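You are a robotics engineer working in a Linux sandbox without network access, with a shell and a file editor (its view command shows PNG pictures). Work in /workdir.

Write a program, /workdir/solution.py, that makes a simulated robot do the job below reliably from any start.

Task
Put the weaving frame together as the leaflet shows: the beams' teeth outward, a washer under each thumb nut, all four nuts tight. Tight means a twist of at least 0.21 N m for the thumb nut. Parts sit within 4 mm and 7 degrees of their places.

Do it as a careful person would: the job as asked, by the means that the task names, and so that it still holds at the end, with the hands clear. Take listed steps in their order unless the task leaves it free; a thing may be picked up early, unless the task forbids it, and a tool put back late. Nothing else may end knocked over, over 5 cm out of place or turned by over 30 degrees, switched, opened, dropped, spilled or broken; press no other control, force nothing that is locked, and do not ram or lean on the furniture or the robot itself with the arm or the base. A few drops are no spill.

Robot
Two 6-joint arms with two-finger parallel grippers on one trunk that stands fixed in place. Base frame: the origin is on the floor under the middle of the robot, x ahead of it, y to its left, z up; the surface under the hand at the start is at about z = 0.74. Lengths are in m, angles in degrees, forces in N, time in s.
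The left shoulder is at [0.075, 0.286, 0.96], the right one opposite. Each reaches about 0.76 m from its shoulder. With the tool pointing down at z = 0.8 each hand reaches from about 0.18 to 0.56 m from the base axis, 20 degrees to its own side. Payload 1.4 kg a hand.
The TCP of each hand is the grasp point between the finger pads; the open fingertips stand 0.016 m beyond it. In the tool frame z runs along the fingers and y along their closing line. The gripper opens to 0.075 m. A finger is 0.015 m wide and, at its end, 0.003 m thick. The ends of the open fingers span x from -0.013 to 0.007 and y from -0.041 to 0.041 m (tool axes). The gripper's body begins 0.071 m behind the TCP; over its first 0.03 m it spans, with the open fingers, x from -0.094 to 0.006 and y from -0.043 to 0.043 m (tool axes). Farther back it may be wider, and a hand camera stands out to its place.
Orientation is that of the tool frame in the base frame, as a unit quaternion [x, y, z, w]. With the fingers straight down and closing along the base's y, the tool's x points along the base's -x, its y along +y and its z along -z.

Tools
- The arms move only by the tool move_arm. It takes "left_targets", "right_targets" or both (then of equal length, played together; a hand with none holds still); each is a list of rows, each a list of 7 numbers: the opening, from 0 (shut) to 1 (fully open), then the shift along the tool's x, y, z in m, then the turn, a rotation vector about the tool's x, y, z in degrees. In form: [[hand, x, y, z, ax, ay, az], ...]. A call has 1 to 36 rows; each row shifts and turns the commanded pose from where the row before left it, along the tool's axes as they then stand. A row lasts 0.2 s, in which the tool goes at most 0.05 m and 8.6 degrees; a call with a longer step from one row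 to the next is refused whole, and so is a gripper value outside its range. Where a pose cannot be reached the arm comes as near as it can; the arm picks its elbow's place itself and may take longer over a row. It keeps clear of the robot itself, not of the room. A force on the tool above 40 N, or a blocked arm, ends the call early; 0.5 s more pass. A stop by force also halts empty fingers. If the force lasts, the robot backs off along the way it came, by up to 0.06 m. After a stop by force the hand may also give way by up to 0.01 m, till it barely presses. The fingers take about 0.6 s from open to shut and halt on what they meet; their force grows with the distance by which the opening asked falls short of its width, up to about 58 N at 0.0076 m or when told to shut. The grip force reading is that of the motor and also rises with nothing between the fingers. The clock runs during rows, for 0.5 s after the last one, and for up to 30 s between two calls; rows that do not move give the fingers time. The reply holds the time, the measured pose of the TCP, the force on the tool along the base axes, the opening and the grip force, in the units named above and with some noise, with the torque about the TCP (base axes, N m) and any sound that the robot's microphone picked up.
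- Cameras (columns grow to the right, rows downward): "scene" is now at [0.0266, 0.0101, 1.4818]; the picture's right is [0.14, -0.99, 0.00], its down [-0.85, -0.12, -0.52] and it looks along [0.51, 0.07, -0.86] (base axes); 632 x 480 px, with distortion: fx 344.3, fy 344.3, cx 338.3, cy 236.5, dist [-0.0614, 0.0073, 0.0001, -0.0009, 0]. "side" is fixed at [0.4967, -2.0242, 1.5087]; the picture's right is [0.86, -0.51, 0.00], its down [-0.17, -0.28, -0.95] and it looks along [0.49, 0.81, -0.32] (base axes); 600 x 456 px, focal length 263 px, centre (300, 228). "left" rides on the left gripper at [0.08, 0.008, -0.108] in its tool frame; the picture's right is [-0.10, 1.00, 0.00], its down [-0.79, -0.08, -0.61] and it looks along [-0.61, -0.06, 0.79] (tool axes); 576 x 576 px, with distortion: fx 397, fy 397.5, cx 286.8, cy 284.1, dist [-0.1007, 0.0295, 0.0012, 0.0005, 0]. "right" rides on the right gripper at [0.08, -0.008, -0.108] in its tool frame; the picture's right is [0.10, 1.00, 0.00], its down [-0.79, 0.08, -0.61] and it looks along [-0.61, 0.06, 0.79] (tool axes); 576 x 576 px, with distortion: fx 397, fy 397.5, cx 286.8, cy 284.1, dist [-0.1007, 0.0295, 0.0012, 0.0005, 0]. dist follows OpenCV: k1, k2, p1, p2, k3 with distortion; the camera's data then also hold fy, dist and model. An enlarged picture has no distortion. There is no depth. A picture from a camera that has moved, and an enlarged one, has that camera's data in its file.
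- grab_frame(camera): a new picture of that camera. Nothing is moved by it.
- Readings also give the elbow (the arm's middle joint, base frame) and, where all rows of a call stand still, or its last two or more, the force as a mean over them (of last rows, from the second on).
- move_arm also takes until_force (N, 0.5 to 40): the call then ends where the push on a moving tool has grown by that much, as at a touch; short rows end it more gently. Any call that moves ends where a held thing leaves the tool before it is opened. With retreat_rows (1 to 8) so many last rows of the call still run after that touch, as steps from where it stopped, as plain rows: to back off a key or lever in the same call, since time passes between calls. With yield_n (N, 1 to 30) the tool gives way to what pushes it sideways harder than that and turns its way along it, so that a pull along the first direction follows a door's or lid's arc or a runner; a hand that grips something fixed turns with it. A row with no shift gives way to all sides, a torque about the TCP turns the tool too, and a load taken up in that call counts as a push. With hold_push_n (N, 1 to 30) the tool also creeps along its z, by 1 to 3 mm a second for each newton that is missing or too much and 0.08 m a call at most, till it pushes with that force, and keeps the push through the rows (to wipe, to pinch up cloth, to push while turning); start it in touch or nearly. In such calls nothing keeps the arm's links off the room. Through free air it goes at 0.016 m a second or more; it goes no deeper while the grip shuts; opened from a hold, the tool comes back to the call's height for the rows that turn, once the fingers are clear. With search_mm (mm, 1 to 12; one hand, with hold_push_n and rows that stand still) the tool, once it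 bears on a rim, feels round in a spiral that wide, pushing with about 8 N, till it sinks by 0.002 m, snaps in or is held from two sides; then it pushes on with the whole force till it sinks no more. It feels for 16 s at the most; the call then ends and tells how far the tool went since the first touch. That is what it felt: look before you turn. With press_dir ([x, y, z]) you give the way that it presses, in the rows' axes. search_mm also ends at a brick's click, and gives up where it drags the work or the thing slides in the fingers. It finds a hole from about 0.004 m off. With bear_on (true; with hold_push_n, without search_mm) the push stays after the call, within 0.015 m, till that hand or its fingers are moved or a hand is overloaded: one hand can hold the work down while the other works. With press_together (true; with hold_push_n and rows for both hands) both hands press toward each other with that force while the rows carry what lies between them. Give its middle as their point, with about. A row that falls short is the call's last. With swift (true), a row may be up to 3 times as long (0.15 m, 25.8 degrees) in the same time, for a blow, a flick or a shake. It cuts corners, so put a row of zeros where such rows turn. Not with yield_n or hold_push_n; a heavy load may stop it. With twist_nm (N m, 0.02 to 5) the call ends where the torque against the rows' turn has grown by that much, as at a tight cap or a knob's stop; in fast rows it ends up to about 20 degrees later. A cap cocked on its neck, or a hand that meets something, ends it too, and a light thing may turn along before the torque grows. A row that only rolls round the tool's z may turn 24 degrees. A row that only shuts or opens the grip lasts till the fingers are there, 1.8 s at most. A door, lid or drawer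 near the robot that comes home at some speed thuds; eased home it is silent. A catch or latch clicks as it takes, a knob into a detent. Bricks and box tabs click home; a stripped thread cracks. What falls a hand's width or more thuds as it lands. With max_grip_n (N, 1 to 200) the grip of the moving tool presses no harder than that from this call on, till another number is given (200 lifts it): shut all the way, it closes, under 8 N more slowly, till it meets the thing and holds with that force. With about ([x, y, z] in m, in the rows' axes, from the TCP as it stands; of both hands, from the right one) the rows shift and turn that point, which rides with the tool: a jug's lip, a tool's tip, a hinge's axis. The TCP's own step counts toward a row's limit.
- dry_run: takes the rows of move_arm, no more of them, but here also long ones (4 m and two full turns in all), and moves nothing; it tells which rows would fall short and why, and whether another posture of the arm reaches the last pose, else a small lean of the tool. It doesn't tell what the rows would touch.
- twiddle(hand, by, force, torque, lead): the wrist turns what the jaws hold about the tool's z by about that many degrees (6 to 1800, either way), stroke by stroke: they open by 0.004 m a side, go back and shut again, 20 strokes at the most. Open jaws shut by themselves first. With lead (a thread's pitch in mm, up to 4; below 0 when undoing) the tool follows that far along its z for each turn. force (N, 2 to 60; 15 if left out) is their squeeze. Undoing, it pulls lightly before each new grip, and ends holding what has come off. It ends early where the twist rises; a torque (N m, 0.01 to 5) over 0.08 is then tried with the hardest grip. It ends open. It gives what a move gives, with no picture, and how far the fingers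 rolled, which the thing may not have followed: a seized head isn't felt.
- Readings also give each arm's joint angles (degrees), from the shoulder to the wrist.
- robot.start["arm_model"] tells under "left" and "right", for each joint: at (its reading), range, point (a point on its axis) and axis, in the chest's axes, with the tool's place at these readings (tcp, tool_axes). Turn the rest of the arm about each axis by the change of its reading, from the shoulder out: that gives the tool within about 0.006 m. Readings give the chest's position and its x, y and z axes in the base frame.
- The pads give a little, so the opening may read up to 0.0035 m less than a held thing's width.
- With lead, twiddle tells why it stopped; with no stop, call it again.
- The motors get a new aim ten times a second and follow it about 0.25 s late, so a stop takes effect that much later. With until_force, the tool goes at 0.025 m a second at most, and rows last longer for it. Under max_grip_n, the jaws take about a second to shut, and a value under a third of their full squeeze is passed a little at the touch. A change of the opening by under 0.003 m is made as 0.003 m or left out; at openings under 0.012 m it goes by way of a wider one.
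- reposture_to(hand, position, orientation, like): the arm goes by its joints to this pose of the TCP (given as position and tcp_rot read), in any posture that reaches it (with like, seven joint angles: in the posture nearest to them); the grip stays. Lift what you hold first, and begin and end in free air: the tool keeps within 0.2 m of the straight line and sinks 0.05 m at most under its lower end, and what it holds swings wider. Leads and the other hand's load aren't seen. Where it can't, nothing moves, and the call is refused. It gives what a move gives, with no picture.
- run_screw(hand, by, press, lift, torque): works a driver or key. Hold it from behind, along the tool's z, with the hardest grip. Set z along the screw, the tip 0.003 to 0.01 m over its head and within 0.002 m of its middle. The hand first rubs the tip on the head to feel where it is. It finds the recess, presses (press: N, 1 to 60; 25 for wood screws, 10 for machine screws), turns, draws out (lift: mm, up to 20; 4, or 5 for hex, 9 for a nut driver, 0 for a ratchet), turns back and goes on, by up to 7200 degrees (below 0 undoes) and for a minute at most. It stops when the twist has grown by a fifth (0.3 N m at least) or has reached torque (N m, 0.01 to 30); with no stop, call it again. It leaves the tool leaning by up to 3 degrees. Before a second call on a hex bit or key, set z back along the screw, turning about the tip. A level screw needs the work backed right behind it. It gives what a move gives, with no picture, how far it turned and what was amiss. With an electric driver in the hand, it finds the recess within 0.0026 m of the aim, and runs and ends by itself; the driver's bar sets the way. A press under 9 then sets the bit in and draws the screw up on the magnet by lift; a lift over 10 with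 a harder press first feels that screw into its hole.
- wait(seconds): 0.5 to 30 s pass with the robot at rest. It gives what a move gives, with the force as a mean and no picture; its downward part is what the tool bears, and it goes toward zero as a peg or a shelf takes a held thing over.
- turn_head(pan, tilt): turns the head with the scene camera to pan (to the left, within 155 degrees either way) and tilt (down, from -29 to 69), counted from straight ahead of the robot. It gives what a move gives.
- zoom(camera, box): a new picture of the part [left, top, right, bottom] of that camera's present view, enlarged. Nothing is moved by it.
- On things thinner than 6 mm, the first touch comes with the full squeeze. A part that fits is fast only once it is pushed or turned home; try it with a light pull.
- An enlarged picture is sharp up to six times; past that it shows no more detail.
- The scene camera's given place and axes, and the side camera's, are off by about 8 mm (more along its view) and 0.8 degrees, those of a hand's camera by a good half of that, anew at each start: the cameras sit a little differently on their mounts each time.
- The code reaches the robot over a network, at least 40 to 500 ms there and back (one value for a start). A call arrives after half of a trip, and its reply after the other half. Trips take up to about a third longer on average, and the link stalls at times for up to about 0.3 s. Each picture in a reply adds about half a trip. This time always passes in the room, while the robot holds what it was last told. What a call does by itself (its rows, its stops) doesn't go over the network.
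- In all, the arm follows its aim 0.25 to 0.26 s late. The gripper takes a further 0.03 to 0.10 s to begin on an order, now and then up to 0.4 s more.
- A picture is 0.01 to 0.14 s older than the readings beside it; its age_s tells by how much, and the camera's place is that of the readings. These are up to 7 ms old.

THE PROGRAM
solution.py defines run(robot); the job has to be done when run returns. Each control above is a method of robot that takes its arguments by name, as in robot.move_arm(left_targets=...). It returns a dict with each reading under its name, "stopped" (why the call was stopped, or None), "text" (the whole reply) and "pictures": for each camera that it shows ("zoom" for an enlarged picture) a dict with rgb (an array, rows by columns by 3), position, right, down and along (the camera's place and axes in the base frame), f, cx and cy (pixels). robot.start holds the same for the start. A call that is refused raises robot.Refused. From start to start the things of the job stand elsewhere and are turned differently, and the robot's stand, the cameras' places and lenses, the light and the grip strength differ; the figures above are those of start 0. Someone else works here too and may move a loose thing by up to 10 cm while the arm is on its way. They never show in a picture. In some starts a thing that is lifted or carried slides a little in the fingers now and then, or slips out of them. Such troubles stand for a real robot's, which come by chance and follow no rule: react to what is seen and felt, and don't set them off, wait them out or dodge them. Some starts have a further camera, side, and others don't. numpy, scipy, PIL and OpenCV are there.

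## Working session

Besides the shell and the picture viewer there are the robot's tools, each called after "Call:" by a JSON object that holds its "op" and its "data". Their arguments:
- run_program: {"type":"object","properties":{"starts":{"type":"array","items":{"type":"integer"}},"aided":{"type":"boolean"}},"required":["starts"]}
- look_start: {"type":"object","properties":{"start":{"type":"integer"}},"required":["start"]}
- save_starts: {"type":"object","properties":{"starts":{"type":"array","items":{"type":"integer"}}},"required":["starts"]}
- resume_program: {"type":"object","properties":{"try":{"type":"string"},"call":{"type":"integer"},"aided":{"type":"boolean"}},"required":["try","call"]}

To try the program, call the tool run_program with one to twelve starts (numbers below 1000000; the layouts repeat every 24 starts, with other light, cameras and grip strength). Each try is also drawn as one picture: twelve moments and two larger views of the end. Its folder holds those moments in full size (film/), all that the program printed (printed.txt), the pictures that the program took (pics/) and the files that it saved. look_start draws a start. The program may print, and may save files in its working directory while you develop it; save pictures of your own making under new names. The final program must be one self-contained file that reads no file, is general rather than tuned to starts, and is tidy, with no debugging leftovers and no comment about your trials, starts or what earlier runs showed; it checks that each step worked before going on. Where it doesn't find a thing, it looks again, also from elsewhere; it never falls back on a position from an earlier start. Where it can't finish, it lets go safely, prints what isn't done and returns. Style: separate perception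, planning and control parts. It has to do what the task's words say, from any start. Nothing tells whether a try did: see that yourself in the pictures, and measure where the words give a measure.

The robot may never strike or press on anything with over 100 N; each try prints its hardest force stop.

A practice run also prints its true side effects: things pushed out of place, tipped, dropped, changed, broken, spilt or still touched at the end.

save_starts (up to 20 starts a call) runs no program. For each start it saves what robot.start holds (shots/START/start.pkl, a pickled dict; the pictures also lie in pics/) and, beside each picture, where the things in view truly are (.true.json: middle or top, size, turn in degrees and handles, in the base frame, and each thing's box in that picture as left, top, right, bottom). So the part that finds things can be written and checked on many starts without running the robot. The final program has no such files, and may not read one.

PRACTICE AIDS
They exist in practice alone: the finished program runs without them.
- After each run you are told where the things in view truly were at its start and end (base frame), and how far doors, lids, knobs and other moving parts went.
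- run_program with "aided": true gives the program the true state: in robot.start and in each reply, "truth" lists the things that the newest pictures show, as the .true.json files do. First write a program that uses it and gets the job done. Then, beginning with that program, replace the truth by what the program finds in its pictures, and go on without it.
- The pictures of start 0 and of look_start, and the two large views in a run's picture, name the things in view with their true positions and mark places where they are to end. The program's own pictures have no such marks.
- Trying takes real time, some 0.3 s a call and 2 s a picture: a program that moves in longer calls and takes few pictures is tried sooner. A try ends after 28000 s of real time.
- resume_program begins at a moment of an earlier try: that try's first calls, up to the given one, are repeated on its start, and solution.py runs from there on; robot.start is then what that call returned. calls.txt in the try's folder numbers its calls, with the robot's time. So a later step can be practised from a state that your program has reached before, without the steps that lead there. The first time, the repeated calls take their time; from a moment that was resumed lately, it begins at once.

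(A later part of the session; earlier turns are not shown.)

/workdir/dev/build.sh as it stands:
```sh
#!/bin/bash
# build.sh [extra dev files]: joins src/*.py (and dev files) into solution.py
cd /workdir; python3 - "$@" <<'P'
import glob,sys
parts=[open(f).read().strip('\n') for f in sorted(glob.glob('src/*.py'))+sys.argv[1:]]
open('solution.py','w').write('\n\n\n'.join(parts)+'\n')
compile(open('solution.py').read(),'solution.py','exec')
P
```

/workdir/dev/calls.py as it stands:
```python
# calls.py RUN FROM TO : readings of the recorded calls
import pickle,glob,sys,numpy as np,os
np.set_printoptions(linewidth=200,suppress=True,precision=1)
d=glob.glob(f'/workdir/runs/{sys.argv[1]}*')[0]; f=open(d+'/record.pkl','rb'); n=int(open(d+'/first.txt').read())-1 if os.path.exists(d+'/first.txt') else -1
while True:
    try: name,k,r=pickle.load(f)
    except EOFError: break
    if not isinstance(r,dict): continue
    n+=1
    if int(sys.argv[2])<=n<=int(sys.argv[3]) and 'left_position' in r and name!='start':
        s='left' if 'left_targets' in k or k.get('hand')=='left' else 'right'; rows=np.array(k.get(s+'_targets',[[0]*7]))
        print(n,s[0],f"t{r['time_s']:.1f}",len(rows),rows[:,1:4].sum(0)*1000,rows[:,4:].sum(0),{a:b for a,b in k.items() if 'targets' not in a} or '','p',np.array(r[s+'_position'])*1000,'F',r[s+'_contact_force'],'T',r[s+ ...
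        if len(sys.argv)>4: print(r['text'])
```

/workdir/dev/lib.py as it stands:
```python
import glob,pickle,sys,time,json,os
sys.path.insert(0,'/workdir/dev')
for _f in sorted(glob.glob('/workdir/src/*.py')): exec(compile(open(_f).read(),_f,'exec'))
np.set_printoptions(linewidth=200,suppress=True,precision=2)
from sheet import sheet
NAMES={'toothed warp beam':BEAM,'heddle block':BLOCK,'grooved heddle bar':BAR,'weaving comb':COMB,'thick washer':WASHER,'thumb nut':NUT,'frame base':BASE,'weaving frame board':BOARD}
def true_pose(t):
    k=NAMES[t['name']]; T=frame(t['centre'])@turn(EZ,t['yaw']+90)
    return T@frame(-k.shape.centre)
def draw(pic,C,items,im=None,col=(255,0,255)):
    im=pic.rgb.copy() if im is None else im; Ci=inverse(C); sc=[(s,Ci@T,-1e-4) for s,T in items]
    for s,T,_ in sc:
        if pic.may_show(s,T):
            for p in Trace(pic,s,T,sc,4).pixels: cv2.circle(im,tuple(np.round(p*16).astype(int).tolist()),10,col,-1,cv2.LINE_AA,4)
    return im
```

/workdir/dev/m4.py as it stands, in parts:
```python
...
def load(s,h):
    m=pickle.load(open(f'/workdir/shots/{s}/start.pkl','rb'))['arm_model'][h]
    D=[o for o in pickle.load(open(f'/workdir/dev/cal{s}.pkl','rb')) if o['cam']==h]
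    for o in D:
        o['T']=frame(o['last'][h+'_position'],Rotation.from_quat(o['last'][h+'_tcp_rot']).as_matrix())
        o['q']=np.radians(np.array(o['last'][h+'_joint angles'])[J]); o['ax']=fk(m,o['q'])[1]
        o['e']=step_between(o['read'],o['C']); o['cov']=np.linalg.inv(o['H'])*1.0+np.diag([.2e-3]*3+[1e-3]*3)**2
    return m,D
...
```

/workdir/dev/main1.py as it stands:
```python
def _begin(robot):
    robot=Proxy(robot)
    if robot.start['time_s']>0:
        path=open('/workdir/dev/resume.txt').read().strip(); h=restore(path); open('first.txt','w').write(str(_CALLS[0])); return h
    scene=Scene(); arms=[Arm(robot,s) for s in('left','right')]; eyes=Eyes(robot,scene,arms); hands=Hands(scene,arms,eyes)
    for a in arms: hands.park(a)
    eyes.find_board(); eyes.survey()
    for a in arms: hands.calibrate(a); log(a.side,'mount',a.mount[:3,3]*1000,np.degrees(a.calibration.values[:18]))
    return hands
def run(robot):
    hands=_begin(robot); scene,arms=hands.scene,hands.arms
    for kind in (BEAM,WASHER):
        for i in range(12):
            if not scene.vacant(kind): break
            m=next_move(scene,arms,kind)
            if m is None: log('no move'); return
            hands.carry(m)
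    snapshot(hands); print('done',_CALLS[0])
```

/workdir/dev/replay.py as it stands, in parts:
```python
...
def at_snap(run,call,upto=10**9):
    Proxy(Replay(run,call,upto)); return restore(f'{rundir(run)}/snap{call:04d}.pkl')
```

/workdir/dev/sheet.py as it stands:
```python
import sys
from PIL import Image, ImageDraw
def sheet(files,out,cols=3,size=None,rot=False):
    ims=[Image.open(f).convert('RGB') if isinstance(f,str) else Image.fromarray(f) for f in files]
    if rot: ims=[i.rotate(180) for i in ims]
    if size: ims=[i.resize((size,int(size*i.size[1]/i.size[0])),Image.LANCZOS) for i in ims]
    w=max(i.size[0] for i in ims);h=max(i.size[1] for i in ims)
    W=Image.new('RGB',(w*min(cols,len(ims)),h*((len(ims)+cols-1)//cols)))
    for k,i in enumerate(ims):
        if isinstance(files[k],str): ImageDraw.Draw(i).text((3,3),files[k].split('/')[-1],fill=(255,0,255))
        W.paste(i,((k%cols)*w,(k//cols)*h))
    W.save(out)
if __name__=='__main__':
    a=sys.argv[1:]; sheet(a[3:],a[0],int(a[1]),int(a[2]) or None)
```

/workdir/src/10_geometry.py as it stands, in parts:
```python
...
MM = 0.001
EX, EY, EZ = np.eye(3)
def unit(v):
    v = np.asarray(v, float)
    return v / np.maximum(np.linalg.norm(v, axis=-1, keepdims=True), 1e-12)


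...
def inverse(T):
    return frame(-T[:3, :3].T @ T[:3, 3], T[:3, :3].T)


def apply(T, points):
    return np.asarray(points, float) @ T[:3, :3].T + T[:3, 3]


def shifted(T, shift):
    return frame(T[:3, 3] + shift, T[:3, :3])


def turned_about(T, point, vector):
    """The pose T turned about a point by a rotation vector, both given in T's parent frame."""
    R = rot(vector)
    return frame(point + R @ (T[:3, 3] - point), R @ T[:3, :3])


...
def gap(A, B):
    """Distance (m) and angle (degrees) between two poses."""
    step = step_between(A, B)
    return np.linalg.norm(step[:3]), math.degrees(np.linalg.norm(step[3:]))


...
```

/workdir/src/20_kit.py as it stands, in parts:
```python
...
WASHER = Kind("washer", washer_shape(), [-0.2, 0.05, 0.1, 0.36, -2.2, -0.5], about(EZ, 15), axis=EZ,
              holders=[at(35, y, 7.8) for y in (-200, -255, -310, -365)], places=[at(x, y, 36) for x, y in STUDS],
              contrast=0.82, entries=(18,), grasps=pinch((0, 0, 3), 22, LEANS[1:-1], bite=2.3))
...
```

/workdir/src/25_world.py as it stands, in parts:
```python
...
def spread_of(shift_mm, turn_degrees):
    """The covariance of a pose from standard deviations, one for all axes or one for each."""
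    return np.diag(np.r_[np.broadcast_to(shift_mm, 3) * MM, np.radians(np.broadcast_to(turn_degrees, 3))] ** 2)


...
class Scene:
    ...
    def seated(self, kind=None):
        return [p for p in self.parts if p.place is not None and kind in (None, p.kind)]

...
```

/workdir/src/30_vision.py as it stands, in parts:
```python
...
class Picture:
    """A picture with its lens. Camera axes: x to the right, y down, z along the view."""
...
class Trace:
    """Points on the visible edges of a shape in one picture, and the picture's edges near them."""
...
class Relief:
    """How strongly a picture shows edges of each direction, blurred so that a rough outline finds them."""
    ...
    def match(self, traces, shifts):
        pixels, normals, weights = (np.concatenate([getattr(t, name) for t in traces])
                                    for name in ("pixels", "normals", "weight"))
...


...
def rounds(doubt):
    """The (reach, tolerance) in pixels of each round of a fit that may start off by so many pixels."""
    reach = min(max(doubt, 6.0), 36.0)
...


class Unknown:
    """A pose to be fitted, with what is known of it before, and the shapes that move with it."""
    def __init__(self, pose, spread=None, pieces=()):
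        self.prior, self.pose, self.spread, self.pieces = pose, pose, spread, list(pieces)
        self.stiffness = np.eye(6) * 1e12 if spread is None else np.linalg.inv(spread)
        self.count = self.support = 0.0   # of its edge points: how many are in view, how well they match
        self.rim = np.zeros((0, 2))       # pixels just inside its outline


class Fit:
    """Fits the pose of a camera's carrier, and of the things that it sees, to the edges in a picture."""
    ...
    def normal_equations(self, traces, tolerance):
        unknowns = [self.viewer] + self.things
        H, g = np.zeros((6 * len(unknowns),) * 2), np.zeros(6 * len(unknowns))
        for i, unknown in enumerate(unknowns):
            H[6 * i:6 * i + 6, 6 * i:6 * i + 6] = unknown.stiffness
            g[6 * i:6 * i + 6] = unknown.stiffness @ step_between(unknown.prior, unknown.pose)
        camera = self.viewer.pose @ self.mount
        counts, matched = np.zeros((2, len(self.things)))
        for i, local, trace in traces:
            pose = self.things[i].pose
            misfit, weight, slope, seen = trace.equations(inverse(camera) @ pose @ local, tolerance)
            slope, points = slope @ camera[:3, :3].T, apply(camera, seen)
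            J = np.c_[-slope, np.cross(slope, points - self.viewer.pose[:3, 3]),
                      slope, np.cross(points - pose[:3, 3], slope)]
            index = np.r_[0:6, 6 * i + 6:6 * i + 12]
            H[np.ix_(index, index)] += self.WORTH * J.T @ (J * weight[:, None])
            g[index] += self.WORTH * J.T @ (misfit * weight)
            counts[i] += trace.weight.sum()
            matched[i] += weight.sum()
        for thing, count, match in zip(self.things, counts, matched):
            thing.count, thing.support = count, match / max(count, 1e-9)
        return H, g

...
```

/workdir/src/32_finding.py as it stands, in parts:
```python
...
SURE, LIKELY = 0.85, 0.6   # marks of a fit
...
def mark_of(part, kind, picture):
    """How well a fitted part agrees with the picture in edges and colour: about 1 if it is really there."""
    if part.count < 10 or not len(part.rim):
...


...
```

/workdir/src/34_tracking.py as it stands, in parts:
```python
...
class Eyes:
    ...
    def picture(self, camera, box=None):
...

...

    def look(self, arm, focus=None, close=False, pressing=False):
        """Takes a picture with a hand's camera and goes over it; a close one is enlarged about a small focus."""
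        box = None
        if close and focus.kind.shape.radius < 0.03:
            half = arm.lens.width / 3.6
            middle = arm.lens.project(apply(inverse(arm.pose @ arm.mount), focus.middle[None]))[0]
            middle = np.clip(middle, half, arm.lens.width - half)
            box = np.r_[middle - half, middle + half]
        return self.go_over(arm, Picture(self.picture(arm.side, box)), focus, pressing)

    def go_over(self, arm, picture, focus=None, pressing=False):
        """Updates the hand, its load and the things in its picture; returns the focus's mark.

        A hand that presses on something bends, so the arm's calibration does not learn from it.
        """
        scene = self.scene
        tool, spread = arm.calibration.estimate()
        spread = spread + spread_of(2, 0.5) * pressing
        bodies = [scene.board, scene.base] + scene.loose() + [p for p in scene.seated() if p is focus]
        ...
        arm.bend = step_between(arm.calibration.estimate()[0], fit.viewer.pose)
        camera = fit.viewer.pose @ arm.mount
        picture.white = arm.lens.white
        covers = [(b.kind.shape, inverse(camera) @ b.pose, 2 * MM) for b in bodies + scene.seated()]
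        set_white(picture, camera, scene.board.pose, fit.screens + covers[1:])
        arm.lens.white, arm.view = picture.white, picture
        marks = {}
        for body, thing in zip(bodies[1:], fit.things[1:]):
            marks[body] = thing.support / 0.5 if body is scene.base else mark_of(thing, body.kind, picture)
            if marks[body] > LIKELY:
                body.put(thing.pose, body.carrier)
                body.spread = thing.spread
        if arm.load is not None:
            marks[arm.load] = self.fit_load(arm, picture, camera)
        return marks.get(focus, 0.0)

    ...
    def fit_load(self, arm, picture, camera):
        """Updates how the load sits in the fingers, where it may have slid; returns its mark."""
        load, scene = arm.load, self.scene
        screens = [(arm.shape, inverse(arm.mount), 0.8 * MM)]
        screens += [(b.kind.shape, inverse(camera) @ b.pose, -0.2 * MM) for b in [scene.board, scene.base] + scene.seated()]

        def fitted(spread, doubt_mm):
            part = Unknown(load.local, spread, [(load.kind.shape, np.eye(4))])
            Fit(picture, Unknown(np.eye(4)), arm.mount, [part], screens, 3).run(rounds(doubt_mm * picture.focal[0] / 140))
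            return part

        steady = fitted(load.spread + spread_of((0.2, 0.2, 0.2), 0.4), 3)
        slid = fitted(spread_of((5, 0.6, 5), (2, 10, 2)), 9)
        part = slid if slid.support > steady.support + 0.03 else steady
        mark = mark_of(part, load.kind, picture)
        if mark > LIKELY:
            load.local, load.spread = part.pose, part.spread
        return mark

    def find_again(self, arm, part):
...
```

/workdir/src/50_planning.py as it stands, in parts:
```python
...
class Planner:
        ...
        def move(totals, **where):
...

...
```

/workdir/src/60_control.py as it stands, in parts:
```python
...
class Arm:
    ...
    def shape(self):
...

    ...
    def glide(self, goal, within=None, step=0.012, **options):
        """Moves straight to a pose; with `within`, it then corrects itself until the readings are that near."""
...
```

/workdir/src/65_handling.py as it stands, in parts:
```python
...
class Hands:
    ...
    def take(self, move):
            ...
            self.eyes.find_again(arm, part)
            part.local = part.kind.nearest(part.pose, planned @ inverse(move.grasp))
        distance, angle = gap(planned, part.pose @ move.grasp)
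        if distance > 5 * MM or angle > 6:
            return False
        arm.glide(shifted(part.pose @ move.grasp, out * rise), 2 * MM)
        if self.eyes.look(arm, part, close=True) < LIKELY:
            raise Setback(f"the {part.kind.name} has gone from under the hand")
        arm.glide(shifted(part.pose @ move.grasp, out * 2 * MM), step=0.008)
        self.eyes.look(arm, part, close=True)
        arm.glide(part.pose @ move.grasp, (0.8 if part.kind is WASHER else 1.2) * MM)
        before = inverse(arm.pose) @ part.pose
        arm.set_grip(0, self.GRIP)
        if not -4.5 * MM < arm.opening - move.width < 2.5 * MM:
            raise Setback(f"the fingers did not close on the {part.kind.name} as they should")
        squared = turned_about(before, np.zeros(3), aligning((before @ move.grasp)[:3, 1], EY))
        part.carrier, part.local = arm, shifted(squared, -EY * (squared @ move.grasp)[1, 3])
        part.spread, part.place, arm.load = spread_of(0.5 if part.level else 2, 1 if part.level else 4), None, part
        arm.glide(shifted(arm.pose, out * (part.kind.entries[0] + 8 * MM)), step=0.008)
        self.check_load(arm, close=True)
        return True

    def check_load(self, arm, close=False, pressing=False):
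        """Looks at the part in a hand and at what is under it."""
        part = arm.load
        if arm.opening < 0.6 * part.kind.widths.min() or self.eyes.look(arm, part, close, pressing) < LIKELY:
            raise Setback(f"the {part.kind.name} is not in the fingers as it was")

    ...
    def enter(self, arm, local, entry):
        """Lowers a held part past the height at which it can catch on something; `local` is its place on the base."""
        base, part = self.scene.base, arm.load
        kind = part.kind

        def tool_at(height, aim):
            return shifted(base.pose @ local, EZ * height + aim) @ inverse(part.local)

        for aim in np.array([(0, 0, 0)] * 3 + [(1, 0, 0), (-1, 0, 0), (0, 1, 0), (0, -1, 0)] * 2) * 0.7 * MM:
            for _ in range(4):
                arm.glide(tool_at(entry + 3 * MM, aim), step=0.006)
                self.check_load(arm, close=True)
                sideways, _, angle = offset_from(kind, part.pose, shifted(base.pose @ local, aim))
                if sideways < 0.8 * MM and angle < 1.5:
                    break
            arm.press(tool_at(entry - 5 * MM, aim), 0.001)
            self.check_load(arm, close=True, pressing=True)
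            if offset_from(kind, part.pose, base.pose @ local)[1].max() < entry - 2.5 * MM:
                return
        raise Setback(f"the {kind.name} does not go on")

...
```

Call:
{"op": "resume_program", "data": {"try": "runs/014_start0", "call": 83}}

```text
start 0: the program crashed; ended at 163 s after 3 calls; force stops 0; side effects: none; picture: runs/015_start0/film.png
truly, at the start (base frame, m): toothed warp beam middle [0.51, 0.27, 0.767], turned -90.0 degrees; heddle block middle [0.571, -0.125, 0.768], turned 12.0 degrees; toothed warp beam middle [0.51, 0.34, 0.767], turned -90.0 degrees; heddle block middle [0.408, -0.283, 0.772], turned -116.0 degrees; grooved heddle bar middle [0.574, 0.486, 0.76], turned 134.0 degrees; weaving comb middle [0.62, -0.29, 0.789], turned -90.0 degrees; thick washer middle [0.544, -0.13, 0.759], turned -89.0 degrees; thick washer middle [0.545, -0.185, 0.759], turned -90.0 degrees; thick washer middle [0.545, -0.24, 0.759], turned -90.0 degrees; thick washer middle [0.545, -0.295, 0.759], turned -90.0 degrees; thumb nut middle [0.382, -0.163, 0.756], turned -147.0 degrees; thumb nut middle [0.368, -0.107, 0.756], turned -162.0 degrees; thumb nut middle [0.495, -0.203, 0.756], turned -163.0 degrees; thumb nut middle [0.38, -0.226, 0.756], turned -12.0 degrees; frame base middle [0.52, 0.07, 0.776], turned -90.0 degrees; weaving frame board middle [0.51, 0.07, 0.754], turned -90.0 degrees
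truly, at the end (base frame, m): toothed warp beam middle [0.52, -0.045, 0.777], turned -90.0 degrees; heddle block middle [0.571, -0.125, 0.768], turned 12.0 degrees; toothed warp beam middle [0.386, 0.156, 0.757], turned 0.0 degrees; heddle block middle [0.408, -0.283, 0.772], turned -116.0 degrees; grooved heddle bar middle [0.574, 0.486, 0.76], turned 134.0 degrees; weaving comb middle [0.62, -0.29, 0.789], turned -90.0 degrees; thick washer middle [0.544, -0.13, 0.759], turned -89.0 degrees; thick washer middle [0.545, -0.185, 0.759], turned -90.0 degrees; thick washer middle [0.545, -0.24, 0.759], turned -90.0 degrees; thick washer middle [0.545, -0.295, 0.759], turned -90.0 degrees; thumb nut middle [0.382, -0.163, 0.756], turned -147.0 degrees; thumb nut middle [0.368, -0.107, 0.756], turned -162.0 degrees; thumb nut middle [0.495, -0.203, 0.756], turned -163.0 degrees; thumb nut middle [0.38, -0.226, 0.756], turned -12.0 degrees; frame base middle [0.52, 0.07, 0.776], turned -90.0 degrees; weaving frame board middle [0.51, 0.07, 0.754], turned -90.0 degrees
Traceback (most recent call last):
  File "solution.py", line 1969, in run
    hands.carry(m)
    ~~~~~~~~~~~^^^
  File "solution.py", line 1943, in _carry2
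    return _carry(self,m)
  File "solution.py", line 1752, in carry
    if not self.take(move):
           ~~~~~~~~~^^^^^^
  File "solution.py", line 1768, in take
    if self.eyes.look(arm, part) < (LIKELY if part.level else SURE):
       ~~~~~~~~~~~~~~^^^^^^^^^^^
  File "solution.py", line 1182, in look
    return self.go_over(arm, Picture(self.picture(arm.side, box)), focus, pressing)
           ~~~~~~~~~~~~^^^^^^^^^^^^^^^^^^^^^^^^^^^^^^^^^^^^^^^^^^^^^^^^^^^^^^^^^^^^
  File "solution.py", line 1923, in _go2
    log(f'{arm.side[0]}{_N[0]}{"z"*(picture.focal[0]>500)} {_LAST[0]:.2f}/{_LAST[1]:.0f} t {np.linalg.norm(st[:3])*1000:.1f}/{np.degrees(np.linalg.norm(st[3:])):.1f}',txt)
                               ~~~^^~~~~~~~~~~~~~~~~~~~~~
TypeError: can't multiply sequence by non-int of type 'numpy.bool'
```

```bash
cd /workdir; dev/L +1
```

```text
[83] MOVE left beam from [377.5 148.7 757.] cost 0.3 lean 10 w 0.0357 to 1 t=133
```

```bash
cd /workdir; sed -i 's/"z"\*(picture.focal\[0\]>500)/"z"*int(picture.focal[0]>500)/' dev/debug.py; dev/build.sh dev/debug.py dev/main1.py; cat > dev/resnap.py <<'E'
# resnap.py RUN CALL : replays from a snapshot
exec(open('/workdir/dev/replay.py').read()); exec(open('/workdir/dev/main1.py').read())
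def _begin(r): return at_snap(sys.argv[1],int(sys.argv[2]))
try: run(None)
except End as e: print(e)
E
python3 dev/resnap.py 014 83; cat /tmp/rp/log.txt | tail -12
```

```text
diverged at 112: grab_frame vs move_arm
[86] l30 0.67/626 t 1.5/0.3 m 0.89 d 0.3/0.1
[88] l31 0.63/625 t 0.9/0.1 m 0.91 d 0.5/0.1
[90] l32 0.59/622 t 0.6/0.1 m 0.86 d 0.1/0.1
[94] l33 0.68/202 t 0.7/0.1 m 0.83 d 0.9/0.5
[96] l34 0.64/441 t 0.9/0.2 m 0.8 d 0.1/0.3 P [-1.9 -3.6 54.1] 0.8
[98] l35 0.64/433 t 0.6/0.1 m 0.82 d 0.1/0.2 P [ 2.3  1.4 39.6] 0.5
[100] l36 0.62/458 t 1.3/0.2 m 0.87 d 0.1/0.0 P [ 0.1  2.1 35.2] 0.4
[102] l37 0.63/450 t 0.3/0.1 m 0.83 d 0.0/0.1 P [-0.4  0.2 35.9] 0.4
[104] l38 0.65/452 t 0.4/0.1 m 0.83 d 0.0/0.1 P [-0.2  0.6 29.3] 0.2
[106] l39 0.64/443 t 0.3/0.0 m 0.84 d 0.0/0.1 P [ 0.7  0.3 19.7] 0.2
[108] l40 0.61/434 t 1.1/0.1 m 0.81 d 0.2/0.4 P [ 1.1  0.1 16.1] 0.3
[110] l41 0.28/430 t 1.1/0.1 m 0.84 d 0.1/0.3 P [ 1.6 -0.7 14.8] 0.5
```

Call:
{"op": "resume_program", "data": {"try": "runs/014_start0", "call": 83}}

```text
start 0: the program crashed; ended at 214 s after 43 calls; force stops 0; side effects: none; picture: runs/016_start0/film.png
truly, at the start (base frame, m): toothed warp beam middle [0.51, 0.27, 0.767], turned -90.0 degrees; heddle block middle [0.571, -0.125, 0.768], turned 12.0 degrees; toothed warp beam middle [0.51, 0.34, 0.767], turned -90.0 degrees; heddle block middle [0.408, -0.283, 0.772], turned -116.0 degrees; grooved heddle bar middle [0.574, 0.486, 0.76], turned 134.0 degrees; weaving comb middle [0.62, -0.29, 0.789], turned -90.0 degrees; thick washer middle [0.544, -0.13, 0.759], turned -89.0 degrees; thick washer middle [0.545, -0.185, 0.759], turned -90.0 degrees; thick washer middle [0.545, -0.24, 0.759], turned -90.0 degrees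; thick washer middle [0.545, -0.295, 0.759], turned -90.0 degrees; thumb nut middle [0.382, -0.163, 0.756], turned -147.0 degrees; thumb nut middle [0.368, -0.107, 0.756], turned -162.0 degrees; thumb nut middle [0.495, -0.203, 0.756], turned -163.0 degrees; thumb nut middle [0.38, -0.226, 0.756], turned -12.0 degrees; frame base middle [0.52, 0.07, 0.776], turned -90.0 degrees; weaving frame board middle [0.51, 0.07, 0.754], turned -90.0 degrees
truly, at the end (base frame, m): toothed warp beam middle [0.52, -0.045, 0.777], turned -90.0 degrees; heddle block middle [0.571, -0.125, 0.768], turned 12.0 degrees; toothed warp beam middle [0.521, 0.185, 0.777], turned 90.0 degrees; heddle block middle [0.408, -0.283, 0.772], turned -116.0 degrees; grooved heddle bar middle [0.574, 0.486, 0.76], turned 134.0 degrees; weaving comb middle [0.62, -0.29, 0.789], turned -90.0 degrees; thick washer middle [0.544, -0.13, 0.759], turned -89.0 degrees; thick washer middle [0.545, -0.185, 0.759], turned -90.0 degrees; thick washer middle [0.545, -0.24, 0.759], turned -90.0 degrees; thick washer middle [0.545, -0.295, 0.759], turned -90.0 degrees; thumb nut middle [0.382, -0.163, 0.756], turned -147.0 degrees; thumb nut middle [0.368, -0.107, 0.756], turned -162.0 degrees; thumb nut middle [0.495, -0.203, 0.756], turned -163.0 degrees; thumb nut middle [0.38, -0.226, 0.756], turned -12.0 degrees; weaving frame board middle [0.51, 0.07, 0.754], turned -90.0 degrees; frame base middle [0.52, 0.07, 0.776], turned -90.0 degrees
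Traceback (most recent call last):
  File "solution.py", line 1969, in run
    hands.carry(m)
    ~~~~~~~~~~~^^^
  File "solution.py", line 1943, in _carry2
    return _carry(self,m)
  File "solution.py", line 1752, in carry
    if not self.take(move):
           ~~~~~~~~~^^^^^^
  File "solution.py", line 1776, in take
    raise Setback(f"the {part.kind.name} has gone from under the hand")
<run_path>.Setback: the washer has gone from under the hand
```

```bash
cd /workdir; dev/L +6
```

```text
[96] l34 0.65/437 t 1.0/0.1 m 0.8 d 0.1/0.2 P [-2.8 -4. 55.5] 0.9
[98] l35 0.65/455 t 0.7/0.2 m 0.83 d 0.0/0.2 P [0.8 2.2 38.] 0.5
[100] l36 0.64/458 t 0.5/0.0 m 0.84 d 0.1/0.0 P [0.5 1.8 35.9] 0.4
[102] l37 0.62/455 t 0.5/0.1 m 0.82 d 0.0/0.1 P [-0.1 -0.2 36.2] 0.4
[104] l38 0.66/448 t 0.8/0.1 m 0.84 d 0.0/0.1 P [0.7 -0.1 30.2] 0.3
[106] l39 0.65/448 t 0.5/0.1 m 0.84 d 0.0/0.1 P [0.8 -0.1 20.5] 0.3
[108] l40 0.61/456 t 0.7/0.1 m 0.83 d 0.0/0.1 P [0.5 -0.1 19.3] 0.1
[110] l41 0.64/451 t 1.8/0.2 m 0.81 d 0.2/0.2 P [1. 0.1 16.4] 0.2
[112] l42 0.64/452 t 0.4/0.1 m 0.84 d 0.1/0.0 P [0.9 -0. 17.9] 0.2
[114] l43 0.63/457 t 0.3/0.0 m 0.86 d 0.1/0.1 P [-0.5 0.6 19.] 0.1
[116] l44 0.64/460 t 0.9/0.1 m 0.84 d 0.1/0.3 P [0.2 -0.4 12.2] 0.6
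[118] l45 0.62/460 t 0.9/0.1 m 0.81 d 0.1/0.2 P [0.5 -0.2 2.6] 0.6
[121] l46 0.59/814 t 0.9/0.0 m 0.88 d 0.7/0.3 P [0.7 -0.3 0.1] 0.3
[121] MOVE right washer from [529.4 -195.1 758.8] cost 0.0 lean 0 w 0.022 to 3 t=71
[124] r47 0.56/656 t 3.3/0.4 m 0.95 d 0.1/0.0
[126] r48z 0.54/708 t 0.9/0.1 m 0.53 d 0.0/0.0
```

```bash
cd /workdir; python3 dev/sheet.py pics/s.png 2 576 runs/016_start0/look04[78].jpg
```

```text
(no output)
```

View /workdir/pics/s.png

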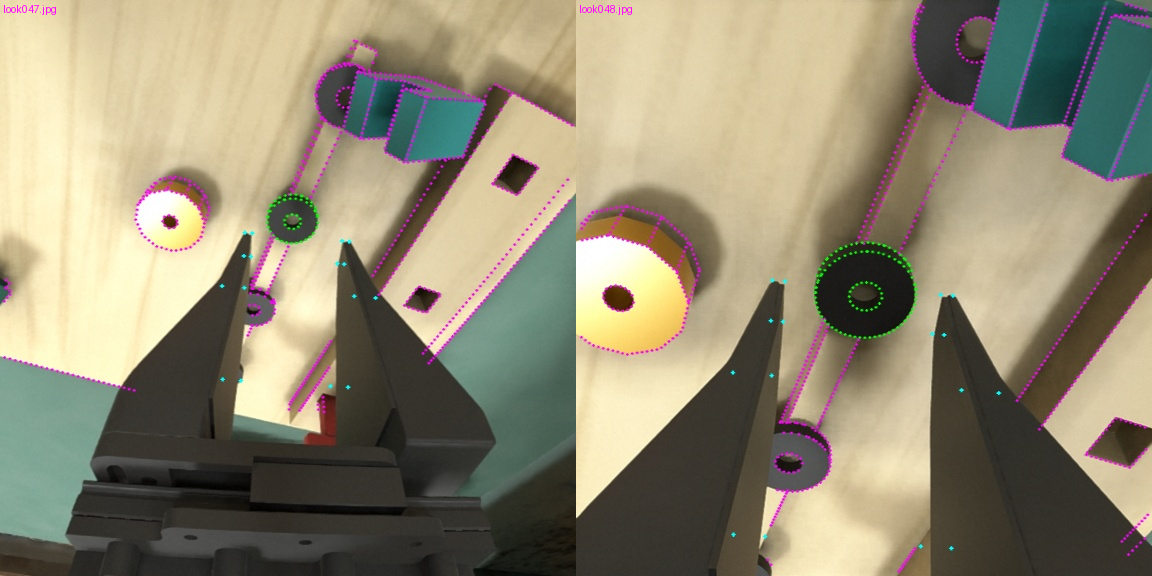

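```bash
cd /workdir; python3 - <<'E'
p='src/30_vision.py'; s=open(p).read()
s=s.replace('''        self.rim = np.zeros((0, 2))       # pixels''','''        self.presence = 0.0               # the like for its outline, which shows in any light: about 1 if it is there
        self.rim = np.zeros((0, 2))       # pixels''')
s=s.replace("counts, matched = np.zeros((2, len(self.things)))","counts, matched = np.zeros((2, len(self.things), 2))")
s=s.replace('''            counts[i] += trace.weight.sum()
            matched[i] += weight.sum()
''','''            emphasis = np.c_[np.ones(len(trace)), np.where(trace.outline, 1, 0.25)]
            counts[i] += trace.weight @ emphasis
            matched[i] += weight @ emphasis
''')
s=s.replace('''            thing.count, thing.support = count, match / max(count, 1e-9)
''','''            thing.count, thing.support = count[0], match[0] / max(count[0], 1e-9)
            thing.presence = match[1] / max(count[1], 8) / 0.65
''')
open(p,'w').write(s)
p='src/34_tracking.py'; s=open(p).read()
s=s.replace('''            marks[body] = thing.support / 0.5 if body is scene.base else mark_of(thing, body.kind, picture)
            if marks[body] > LIKELY:
''','''            marks[body] = thing.presence
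            if thing.presence > LIKELY:
''')
s=s.replace('''        mark = mark_of(part, load.kind, picture)
        if mark > LIKELY:
            load.local, load.spread = part.pose, part.spread
        return mark
''','''        if part.presence > LIKELY:
            load.local, load.spread = part.pose, part.spread
        return part.presence
''')
open(p,'w').write(s)
E
python3 dev/resnap.py 016 121; cat /tmp/rp/log.txt | tail -12;python3 dev/resnap.py 014 36; cut -c1-50 /tmp/rp/log.txt | tail -12; echo /workdir/runs/016_start0/snap0121.pkl > dev/resume.txt; dev/build.sh dev/debug.py dev/main1.py; head -3 runs/016_start0/calls.txt; tail -1 runs/016_start0/calls.txt
```

```text
end of record
[121] MOVE right washer from [ 529.4 -195.1  758.8] cost 0.0 lean 0 w 0.022 to 3 t=0
[124] r47 0.56/656 t 3.3/0.4 m 1.19 d 0.1/0.0
[126] r48z 0.54/708 t 0.9/0.1 m 1.11 d 0.2/0.2
diverged at 63: grab_frame vs move_arm
[36] MOVE left beam from [503.9 260.6 767. ] cost 
[39] l11 0.63/1008 t 2.0/0.4 m 1.01 d 0.3/0.1
[41] l12 0.59/996 t 1.3/0.1 m 0.97 d 0.2/0.0
[43] l13 0.59/942 t 0.5/0.1 m 0.92 d 0.0/0.1
[47] l14 0.60/676 t 0.9/0.1 m 0.95 d 0.3/0.3
[49] l15 0.67/470 t 1.5/0.5 m 0.94 d 0.1/0.0 P [ 1
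[51] l16 0.65/481 t 1.2/0.2 m 0.91 d 0.0/0.0 P [-0
[53] l17 0.66/472 t 0.1/0.1 m 0.93 d 0.0/0.0 P [ 0
[55] l18 0.65/502 t 0.8/0.1 m 0.93 d 0.0/0.0 P [-0
[57] l19 0.59/513 t 1.3/0.1 m 0.93 d 0.0/0.0 P [ 0
[59] l20 0.54/479 t 1.7/0.1 m 0.89 d 0.1/0.1 P [-0
[61] l21 0.57/493 t 0.8/0.1 m 0.89 d 0.1/0.0 P [0.
1 8.0 s move_arm
2 8.8 s move_arm
3 15.5 s move_arm
126 214.3 s zoom
```

Call:
{"op": "resume_program", "data": {"try": "runs/016_start0", "call": 121}}

```text
start 0: the program crashed; ended at 272 s after 56 calls; force stops 0; side effects: lap washer2 is still touched; picture: runs/017_start0/film.png
truly, at the start (base frame, m): toothed warp beam middle [0.51, 0.27, 0.767], turned -90.0 degrees; heddle block middle [0.571, -0.125, 0.768], turned 12.0 degrees; toothed warp beam middle [0.51, 0.34, 0.767], turned -90.0 degrees; heddle block middle [0.408, -0.283, 0.772], turned -116.0 degrees; grooved heddle bar middle [0.574, 0.486, 0.76], turned 134.0 degrees; weaving comb middle [0.62, -0.29, 0.789], turned -90.0 degrees; thick washer middle [0.544, -0.13, 0.759], turned -89.0 degrees; thick washer middle [0.545, -0.185, 0.759], turned -90.0 degrees; thick washer middle [0.545, -0.24, 0.759], turned -90.0 degrees; thick washer middle [0.545, -0.295, 0.759], turned -90.0 degrees; thumb nut middle [0.382, -0.163, 0.756], turned -147.0 degrees; thumb nut middle [0.368, -0.107, 0.756], turned -162.0 degrees; thumb nut middle [0.495, -0.203, 0.756], turned -163.0 degrees; thumb nut middle [0.38, -0.226, 0.756], turned -12.0 degrees; frame base middle [0.52, 0.07, 0.776], turned -90.0 degrees; weaving frame board middle [0.51, 0.07, 0.754], turned -90.0 degrees
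truly, at the end (base frame, m): toothed warp beam middle [0.52, -0.045, 0.777], turned -90.0 degrees; heddle block middle [0.571, -0.125, 0.768], turned 12.0 degrees; toothed warp beam middle [0.521, 0.185, 0.777], turned 90.0 degrees; heddle block middle [0.408, -0.283, 0.772], turned -116.0 degrees; grooved heddle bar middle [0.574, 0.486, 0.76], turned 134.0 degrees; weaving comb middle [0.62, -0.29, 0.789], turned -90.0 degrees; thick washer middle [0.544, -0.13, 0.759], turned -89.0 degrees; thick washer middle [0.445, -0.041, 0.787], turned -46.0 degrees; thick washer middle [0.542, -0.24, 0.784], turned -89.0 degrees; thick washer middle [0.596, -0.04, 0.787], turned -20.0 degrees; thumb nut middle [0.382, -0.163, 0.756], turned -147.0 degrees; thumb nut middle [0.368, -0.107, 0.756], turned -162.0 degrees; thumb nut middle [0.495, -0.203, 0.756], turned -163.0 degrees; thumb nut middle [0.38, -0.226, 0.756], turned -12.0 degrees; weaving frame board middle [0.51, 0.07, 0.754], turned -90.0 degrees; frame base middle [0.52, 0.07, 0.776], turned -90.0 degrees
Traceback (most recent call last):
  File "solution.py", line 1971, in run
    hands.carry(m)
    ~~~~~~~~~~~^^^
  File "solution.py", line 1945, in _carry2
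    return _carry(self,m)
  File "solution.py", line 1754, in carry
    if not self.take(move):
           ~~~~~~~~~^^^^^^
  File "solution.py", line 1790, in take
    self.check_load(arm, close=True)
    ~~~~~~~~~~~~~~~^^^^^^^^^^^^^^^^^
  File "solution.py", line 1797, in check_load
    raise Setback(f"the {part.kind.name} is not in the fingers as it was")
<run_path>.Setback: the washer is not in the fingers as it was
```

```bash
cd /workdir; dev/L +1
```

```text
[121] MOVE right washer from [529.4 -195.1 758.8] cost 0.0 lean 0 w 0.022 to 3 t=59
[124] r47 0.55/646 t 3.2/0.4 m 1.16 d 0.1/0.1
[127] r48z 0.54/692 t 1.3/0.1 m 1.09 d 0.2/0.2
[129] r49z 0.55/669 t 1.1/0.1 m 1.08 d 0.0/0.1
[133] r50z 0.55/514 t 1.2/0.1 m 1.24 d 0.4/0.3
[135] r51 0.57/715 t 0.7/0.4 m 1.04 d 0.1/0.0 P [1. -2.7 37.2] 0.4
[137] r52z 0.37/334 t 1.1/0.2 m 1.04 d 0.1/0.1 P [-0.5 -0.4 20.9] 0.3
[139] r53z 0.40/317 t 1.8/0.4 m 0.99 d 0.1/0.0 P [0.3 0.1 15.3] 0.5
[141] r54z 0.34/317 t 1.4/0.7 m 0.73 d 0.1/0.1 P [1.2 0.1 0.9] 0.3
[144] r55z 0.44/469 t 0.5/0.1 m 0.99 d 0.5/0.7 P [0. 0.1 0.5] 0.7
[144] MOVE right washer from [527.1 -304.8 758.8] cost 3.1 lean 35 w 0.022 to 1 t=103
[146] r56 0.58/819 t 0.8/0.2 m 1.19 d 0.4/0.1
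[149] r57z 0.58/641 t 0.3/0.1 m 1.29 d 0.4/0.1
[151] r58z 0.58/612 t 0.3/0.0 m 1.27 d 0.1/0.4
[155] r59z 0.46/755 t 0.8/0.1 m 1.27 d 1.9/0.4
[157] r60 0.61/793 t 2.2/0.4 m 1.07 d 0.1/0.1 P [-0.1 0.5 40.8] 0.4
[159] r61z 0.60/621 t 1.2/0.1 m 1.12 d 0.1/0.1 P [-0.2 -0.3 22.] 0.2
[161] r62z 0.64/623 t 0.4/0.1 m 0.97 d 0.1/0.0 P [0.1 -0.4 13.] 0.4
[163] r63z 0.61/606 t 0.7/0.2 m 1.03 d 0.1/0.0 P [0.9 0. -0.] 0.1
[166] r64z 0.60/792 t 0.5/0.2 m 1.05 d 1.2/0.3 P [1.2 -0.2 0.] 0.3
[166] MOVE right washer from [528. -250. 759.] cost 4.1 lean 35 w 0.022 to 2 t=144
[168] r65 0.49/1055 t 1.5/0.6 m 1.19 d 0.6/0.3
[171] r66z 0.49/925 t 0.4/0.3 m 1.25 d 1.1/0.1
[173] r67z 0.49/889 t 0.3/0.1 m 1.23 d 0.0/0.8
[177] r68z 0.55/871 t 0.7/0.1 m 0.21 d 0.0/0.0
```

```bash
cd /workdir; python3 dev/sheet.py pics/s.png 3 440 runs/017_start0/look0{52,59,62,66,67,68}.jpg; python3 dev/calls.py 017 172 177| sed 's/  */ /g'
```

```text
172 r t267.4 1 [2. 0.7 4.7] [-0.2 0.1 -0.1] p [ 545.4 -243.6 779.8] F [-0.1, -0.2, 1.1] T [-0.05, -0.01, -0.01] o 0.0325 0.0 
174 r t268.6 1 [1.5 0.6 2.7] [0.3 0.1 0.7] p [ 545.1 -243. 775.6] F [-1.8, 0.0, 0.5] T [0.04, 0.0, 0.04] o 0.0325 0.2 
175 r t270.0 2 [0. 0. 0.] [0. 0. 0.] {'max_grip_n': 45} p [ 545. -243.1 774.9] F [-1.3, -0.7, 0.2] T [0.02, 0.0, -0.02] o 0.0201 40.8 
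176 r t271.4 4 [-14.4 -1.2 -21. ] [0.1 0.3 0.2] p [ 542.9 -243.1 799.7] F [1.7, 0.3, -1.3] T [-0.02, -0.04, 0.02] o 0.0201 40.8 
```

View /workdir/pics/s.png

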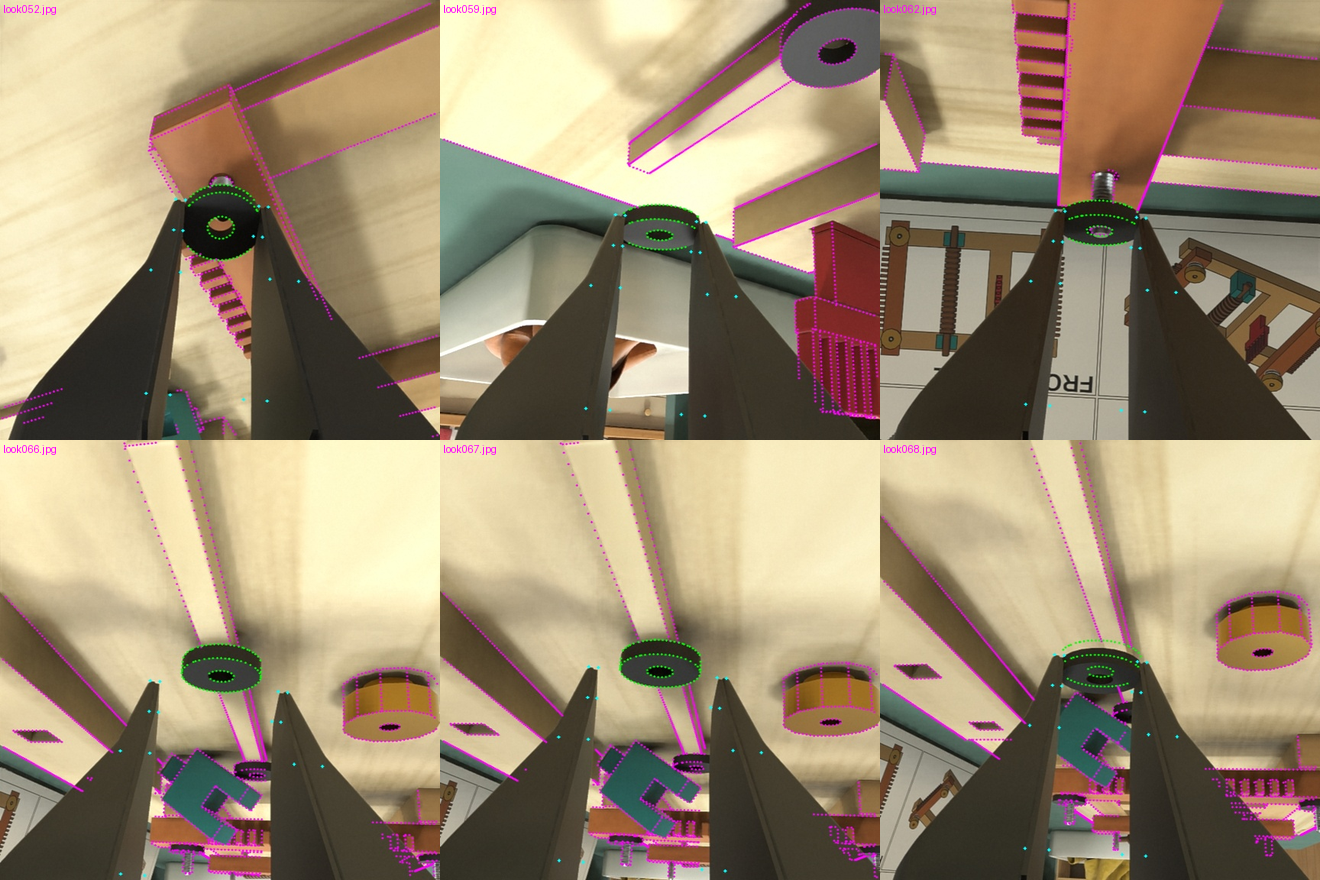

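```bash
cd /workdir; python3 - <<'E'
p='src/34_tracking.py'; s=open(p).read()
old=s[s.index('    def look(self'):s.index('    def go_over(')]
new='''    def look(self, arm, focus=None, pressing=False):
        """Takes a picture with a hand's camera and goes over it."""
        return self.go_over(arm, Picture(self.picture(arm.side)), focus, pressing)

'''
s=s.replace(old,new)
old=s[s.index('        def fitted(spread, doubt_mm)'):s.index('        if part.presence > LIKELY:\n            load.local')]
new='''        shape, back = load.kind.shape, inverse(arm.mount)

        def fitted(pose, spread):
            part = Unknown(pose, spread, [(shape, np.eye(4))])
            Fit(picture, Unknown(np.eye(4)), arm.mount, [part], screens, 3).run(rounds(7))
            return part

        part = fitted(load.local, load.spread + spread_of(0.2, 0.4))
        relief, rough = Relief(picture, 2), []
        shifts = np.array(list(itertools.product((-1, 0, 1), range(-16, 17))), np.int32)
        pivot, sight = EZ * 0.012, unit(EZ * 0.012 - arm.mount[:3, 3])
        for tilt, depth in itertools.product(np.arange(-5, 6) * 2.2 * MM / shape.radius, (-5 * MM, 0, 5 * MM)):
            pose = shifted(turned_about(load.local, pivot, EY * tilt), sight * depth)
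            trace = Trace(picture, shape, back @ pose, screens + [(shape, back @ pose, -0.1 * MM)], 4)
            if len(trace):
                scores = relief.match([trace], shifts)
                slide = shifts[scores.argmax(), 1] * relief.step / picture.focal[1] * apply(back, pivot)[2]
                rough.append((scores.max(), shifted(pose, arm.mount[:3, 1] * [slide, 0, slide])))
        for _, pose in sorted(rough, key=lambda item: -item[0])[:3]:
            slid = fitted(pose, spread_of((2, 0.5, 2), (1.5, 6, 1.5)))
            if slid.presence > part.presence + 0.06:
                part = slid
'''
s=s.replace(old,new)
s=s.replace("for b in [scene.board, scene.base] + scene.seated()]\n\n        shape, back","for b in [scene.board, scene.base] + scene.seated()]\n        shape, back")
open(p,'w').write(s)
p='src/65_handling.py'; s=open(p).read()
s=s.replace(", close=True","").replace(", close=False","").replace("part, close, pressing","part, pressing")
old=s[s.index('        arm.glide(shifted(part.pose @ move.grasp, out * 2 * MM), step=0.008)'):s.index('        before = inverse(arm.pose)')]
new='''        for _ in range(4):
            arm.glide(part.pose @ move.grasp, 0.9 * MM, 0.006)
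            self.eyes.look(arm, part)
            if gap(arm.pose, part.pose @ move.grasp)[0] < (1.1 if part.kind is WASHER else 1.8) * MM:
                break
'''
s=s.replace(old,new)
s=s.replace("spread_of(0.5 if part.level else 2, 1 if part.level else 4)","spread_of(1 if part.level else 2, 1.5 if part.level else 4)")
open(p,'w').write(s)
E
python3 dev/resnap.py 014 36; cut -c1-60 /tmp/rp/log.txt | tail -4;  dev/build.sh dev/debug.py dev/main1.py
```

```text
diverged at 43: move_arm vs grab_frame
[36] MOVE left beam from [503.9 260.6 767. ] cost 3.2 lean 3
[39] l11 0.63/1008 t 2.0/0.4 m 1.01 d 0.3/0.1
[41] l12 0.59/996 t 1.3/0.1 m 0.97 d 0.2/0.0
```

Call:
{"op": "resume_program", "data": {"try": "runs/016_start0", "call": 121}}

```text
start 0: the program ran to its end; ended at 406 s after 165 calls; force stops 0; side effects: none; picture: runs/018_start0/film.png
truly, at the start (base frame, m): toothed warp beam middle [0.51, 0.27, 0.767], turned -90.0 degrees; heddle block middle [0.571, -0.125, 0.768], turned 12.0 degrees; toothed warp beam middle [0.51, 0.34, 0.767], turned -90.0 degrees; heddle block middle [0.408, -0.283, 0.772], turned -116.0 degrees; grooved heddle bar middle [0.574, 0.486, 0.76], turned 134.0 degrees; weaving comb middle [0.62, -0.29, 0.789], turned -90.0 degrees; thick washer middle [0.544, -0.13, 0.759], turned -89.0 degrees; thick washer middle [0.545, -0.185, 0.759], turned -90.0 degrees; thick washer middle [0.545, -0.24, 0.759], turned -90.0 degrees; thick washer middle [0.545, -0.295, 0.759], turned -90.0 degrees; thumb nut middle [0.382, -0.163, 0.756], turned -147.0 degrees; thumb nut middle [0.368, -0.107, 0.756], turned -162.0 degrees; thumb nut middle [0.495, -0.203, 0.756], turned -163.0 degrees; thumb nut middle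 [0.38, -0.226, 0.756], turned -12.0 degrees; frame base middle [0.52, 0.07, 0.776], turned -90.0 degrees; weaving frame board middle [0.51, 0.07, 0.754], turned -90.0 degrees
truly, at the end (base frame, m): toothed warp beam middle [0.52, -0.045, 0.777], turned -90.0 degrees; heddle block middle [0.468, -0.123, 0.772], turned -90.0 degrees; toothed warp beam middle [0.521, 0.185, 0.777], turned 90.0 degrees; heddle block middle [0.408, -0.283, 0.772], turned -116.0 degrees; weaving comb middle [0.62, -0.29, 0.789], turned -90.0 degrees; thick washer middle [0.596, 0.18, 0.787], turned -144.0 degrees; thick washer middle [0.444, -0.04, 0.787], turned -46.0 degrees; thick washer middle [0.594, -0.04, 0.787], turned -24.0 degrees; thick washer middle [0.446, 0.181, 0.787], turned 22.0 degrees; thumb nut middle [0.382, -0.163, 0.756], turned -147.0 degrees; thumb nut middle [0.368, -0.107, 0.756], turned -162.0 degrees; thumb nut middle [0.495, -0.203, 0.756], turned -163.0 degrees; thumb nut middle [0.38, -0.226, 0.756], turned -12.0 degrees; frame base middle [0.52, 0.07, 0.776], turned -90.0 degrees; weaving frame board middle [0.51, 0.07, 0.754], turned -90.0 degrees; leaflet middle [0.76, 0.043, 0.888], turned -87.0 degrees
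done 286
```

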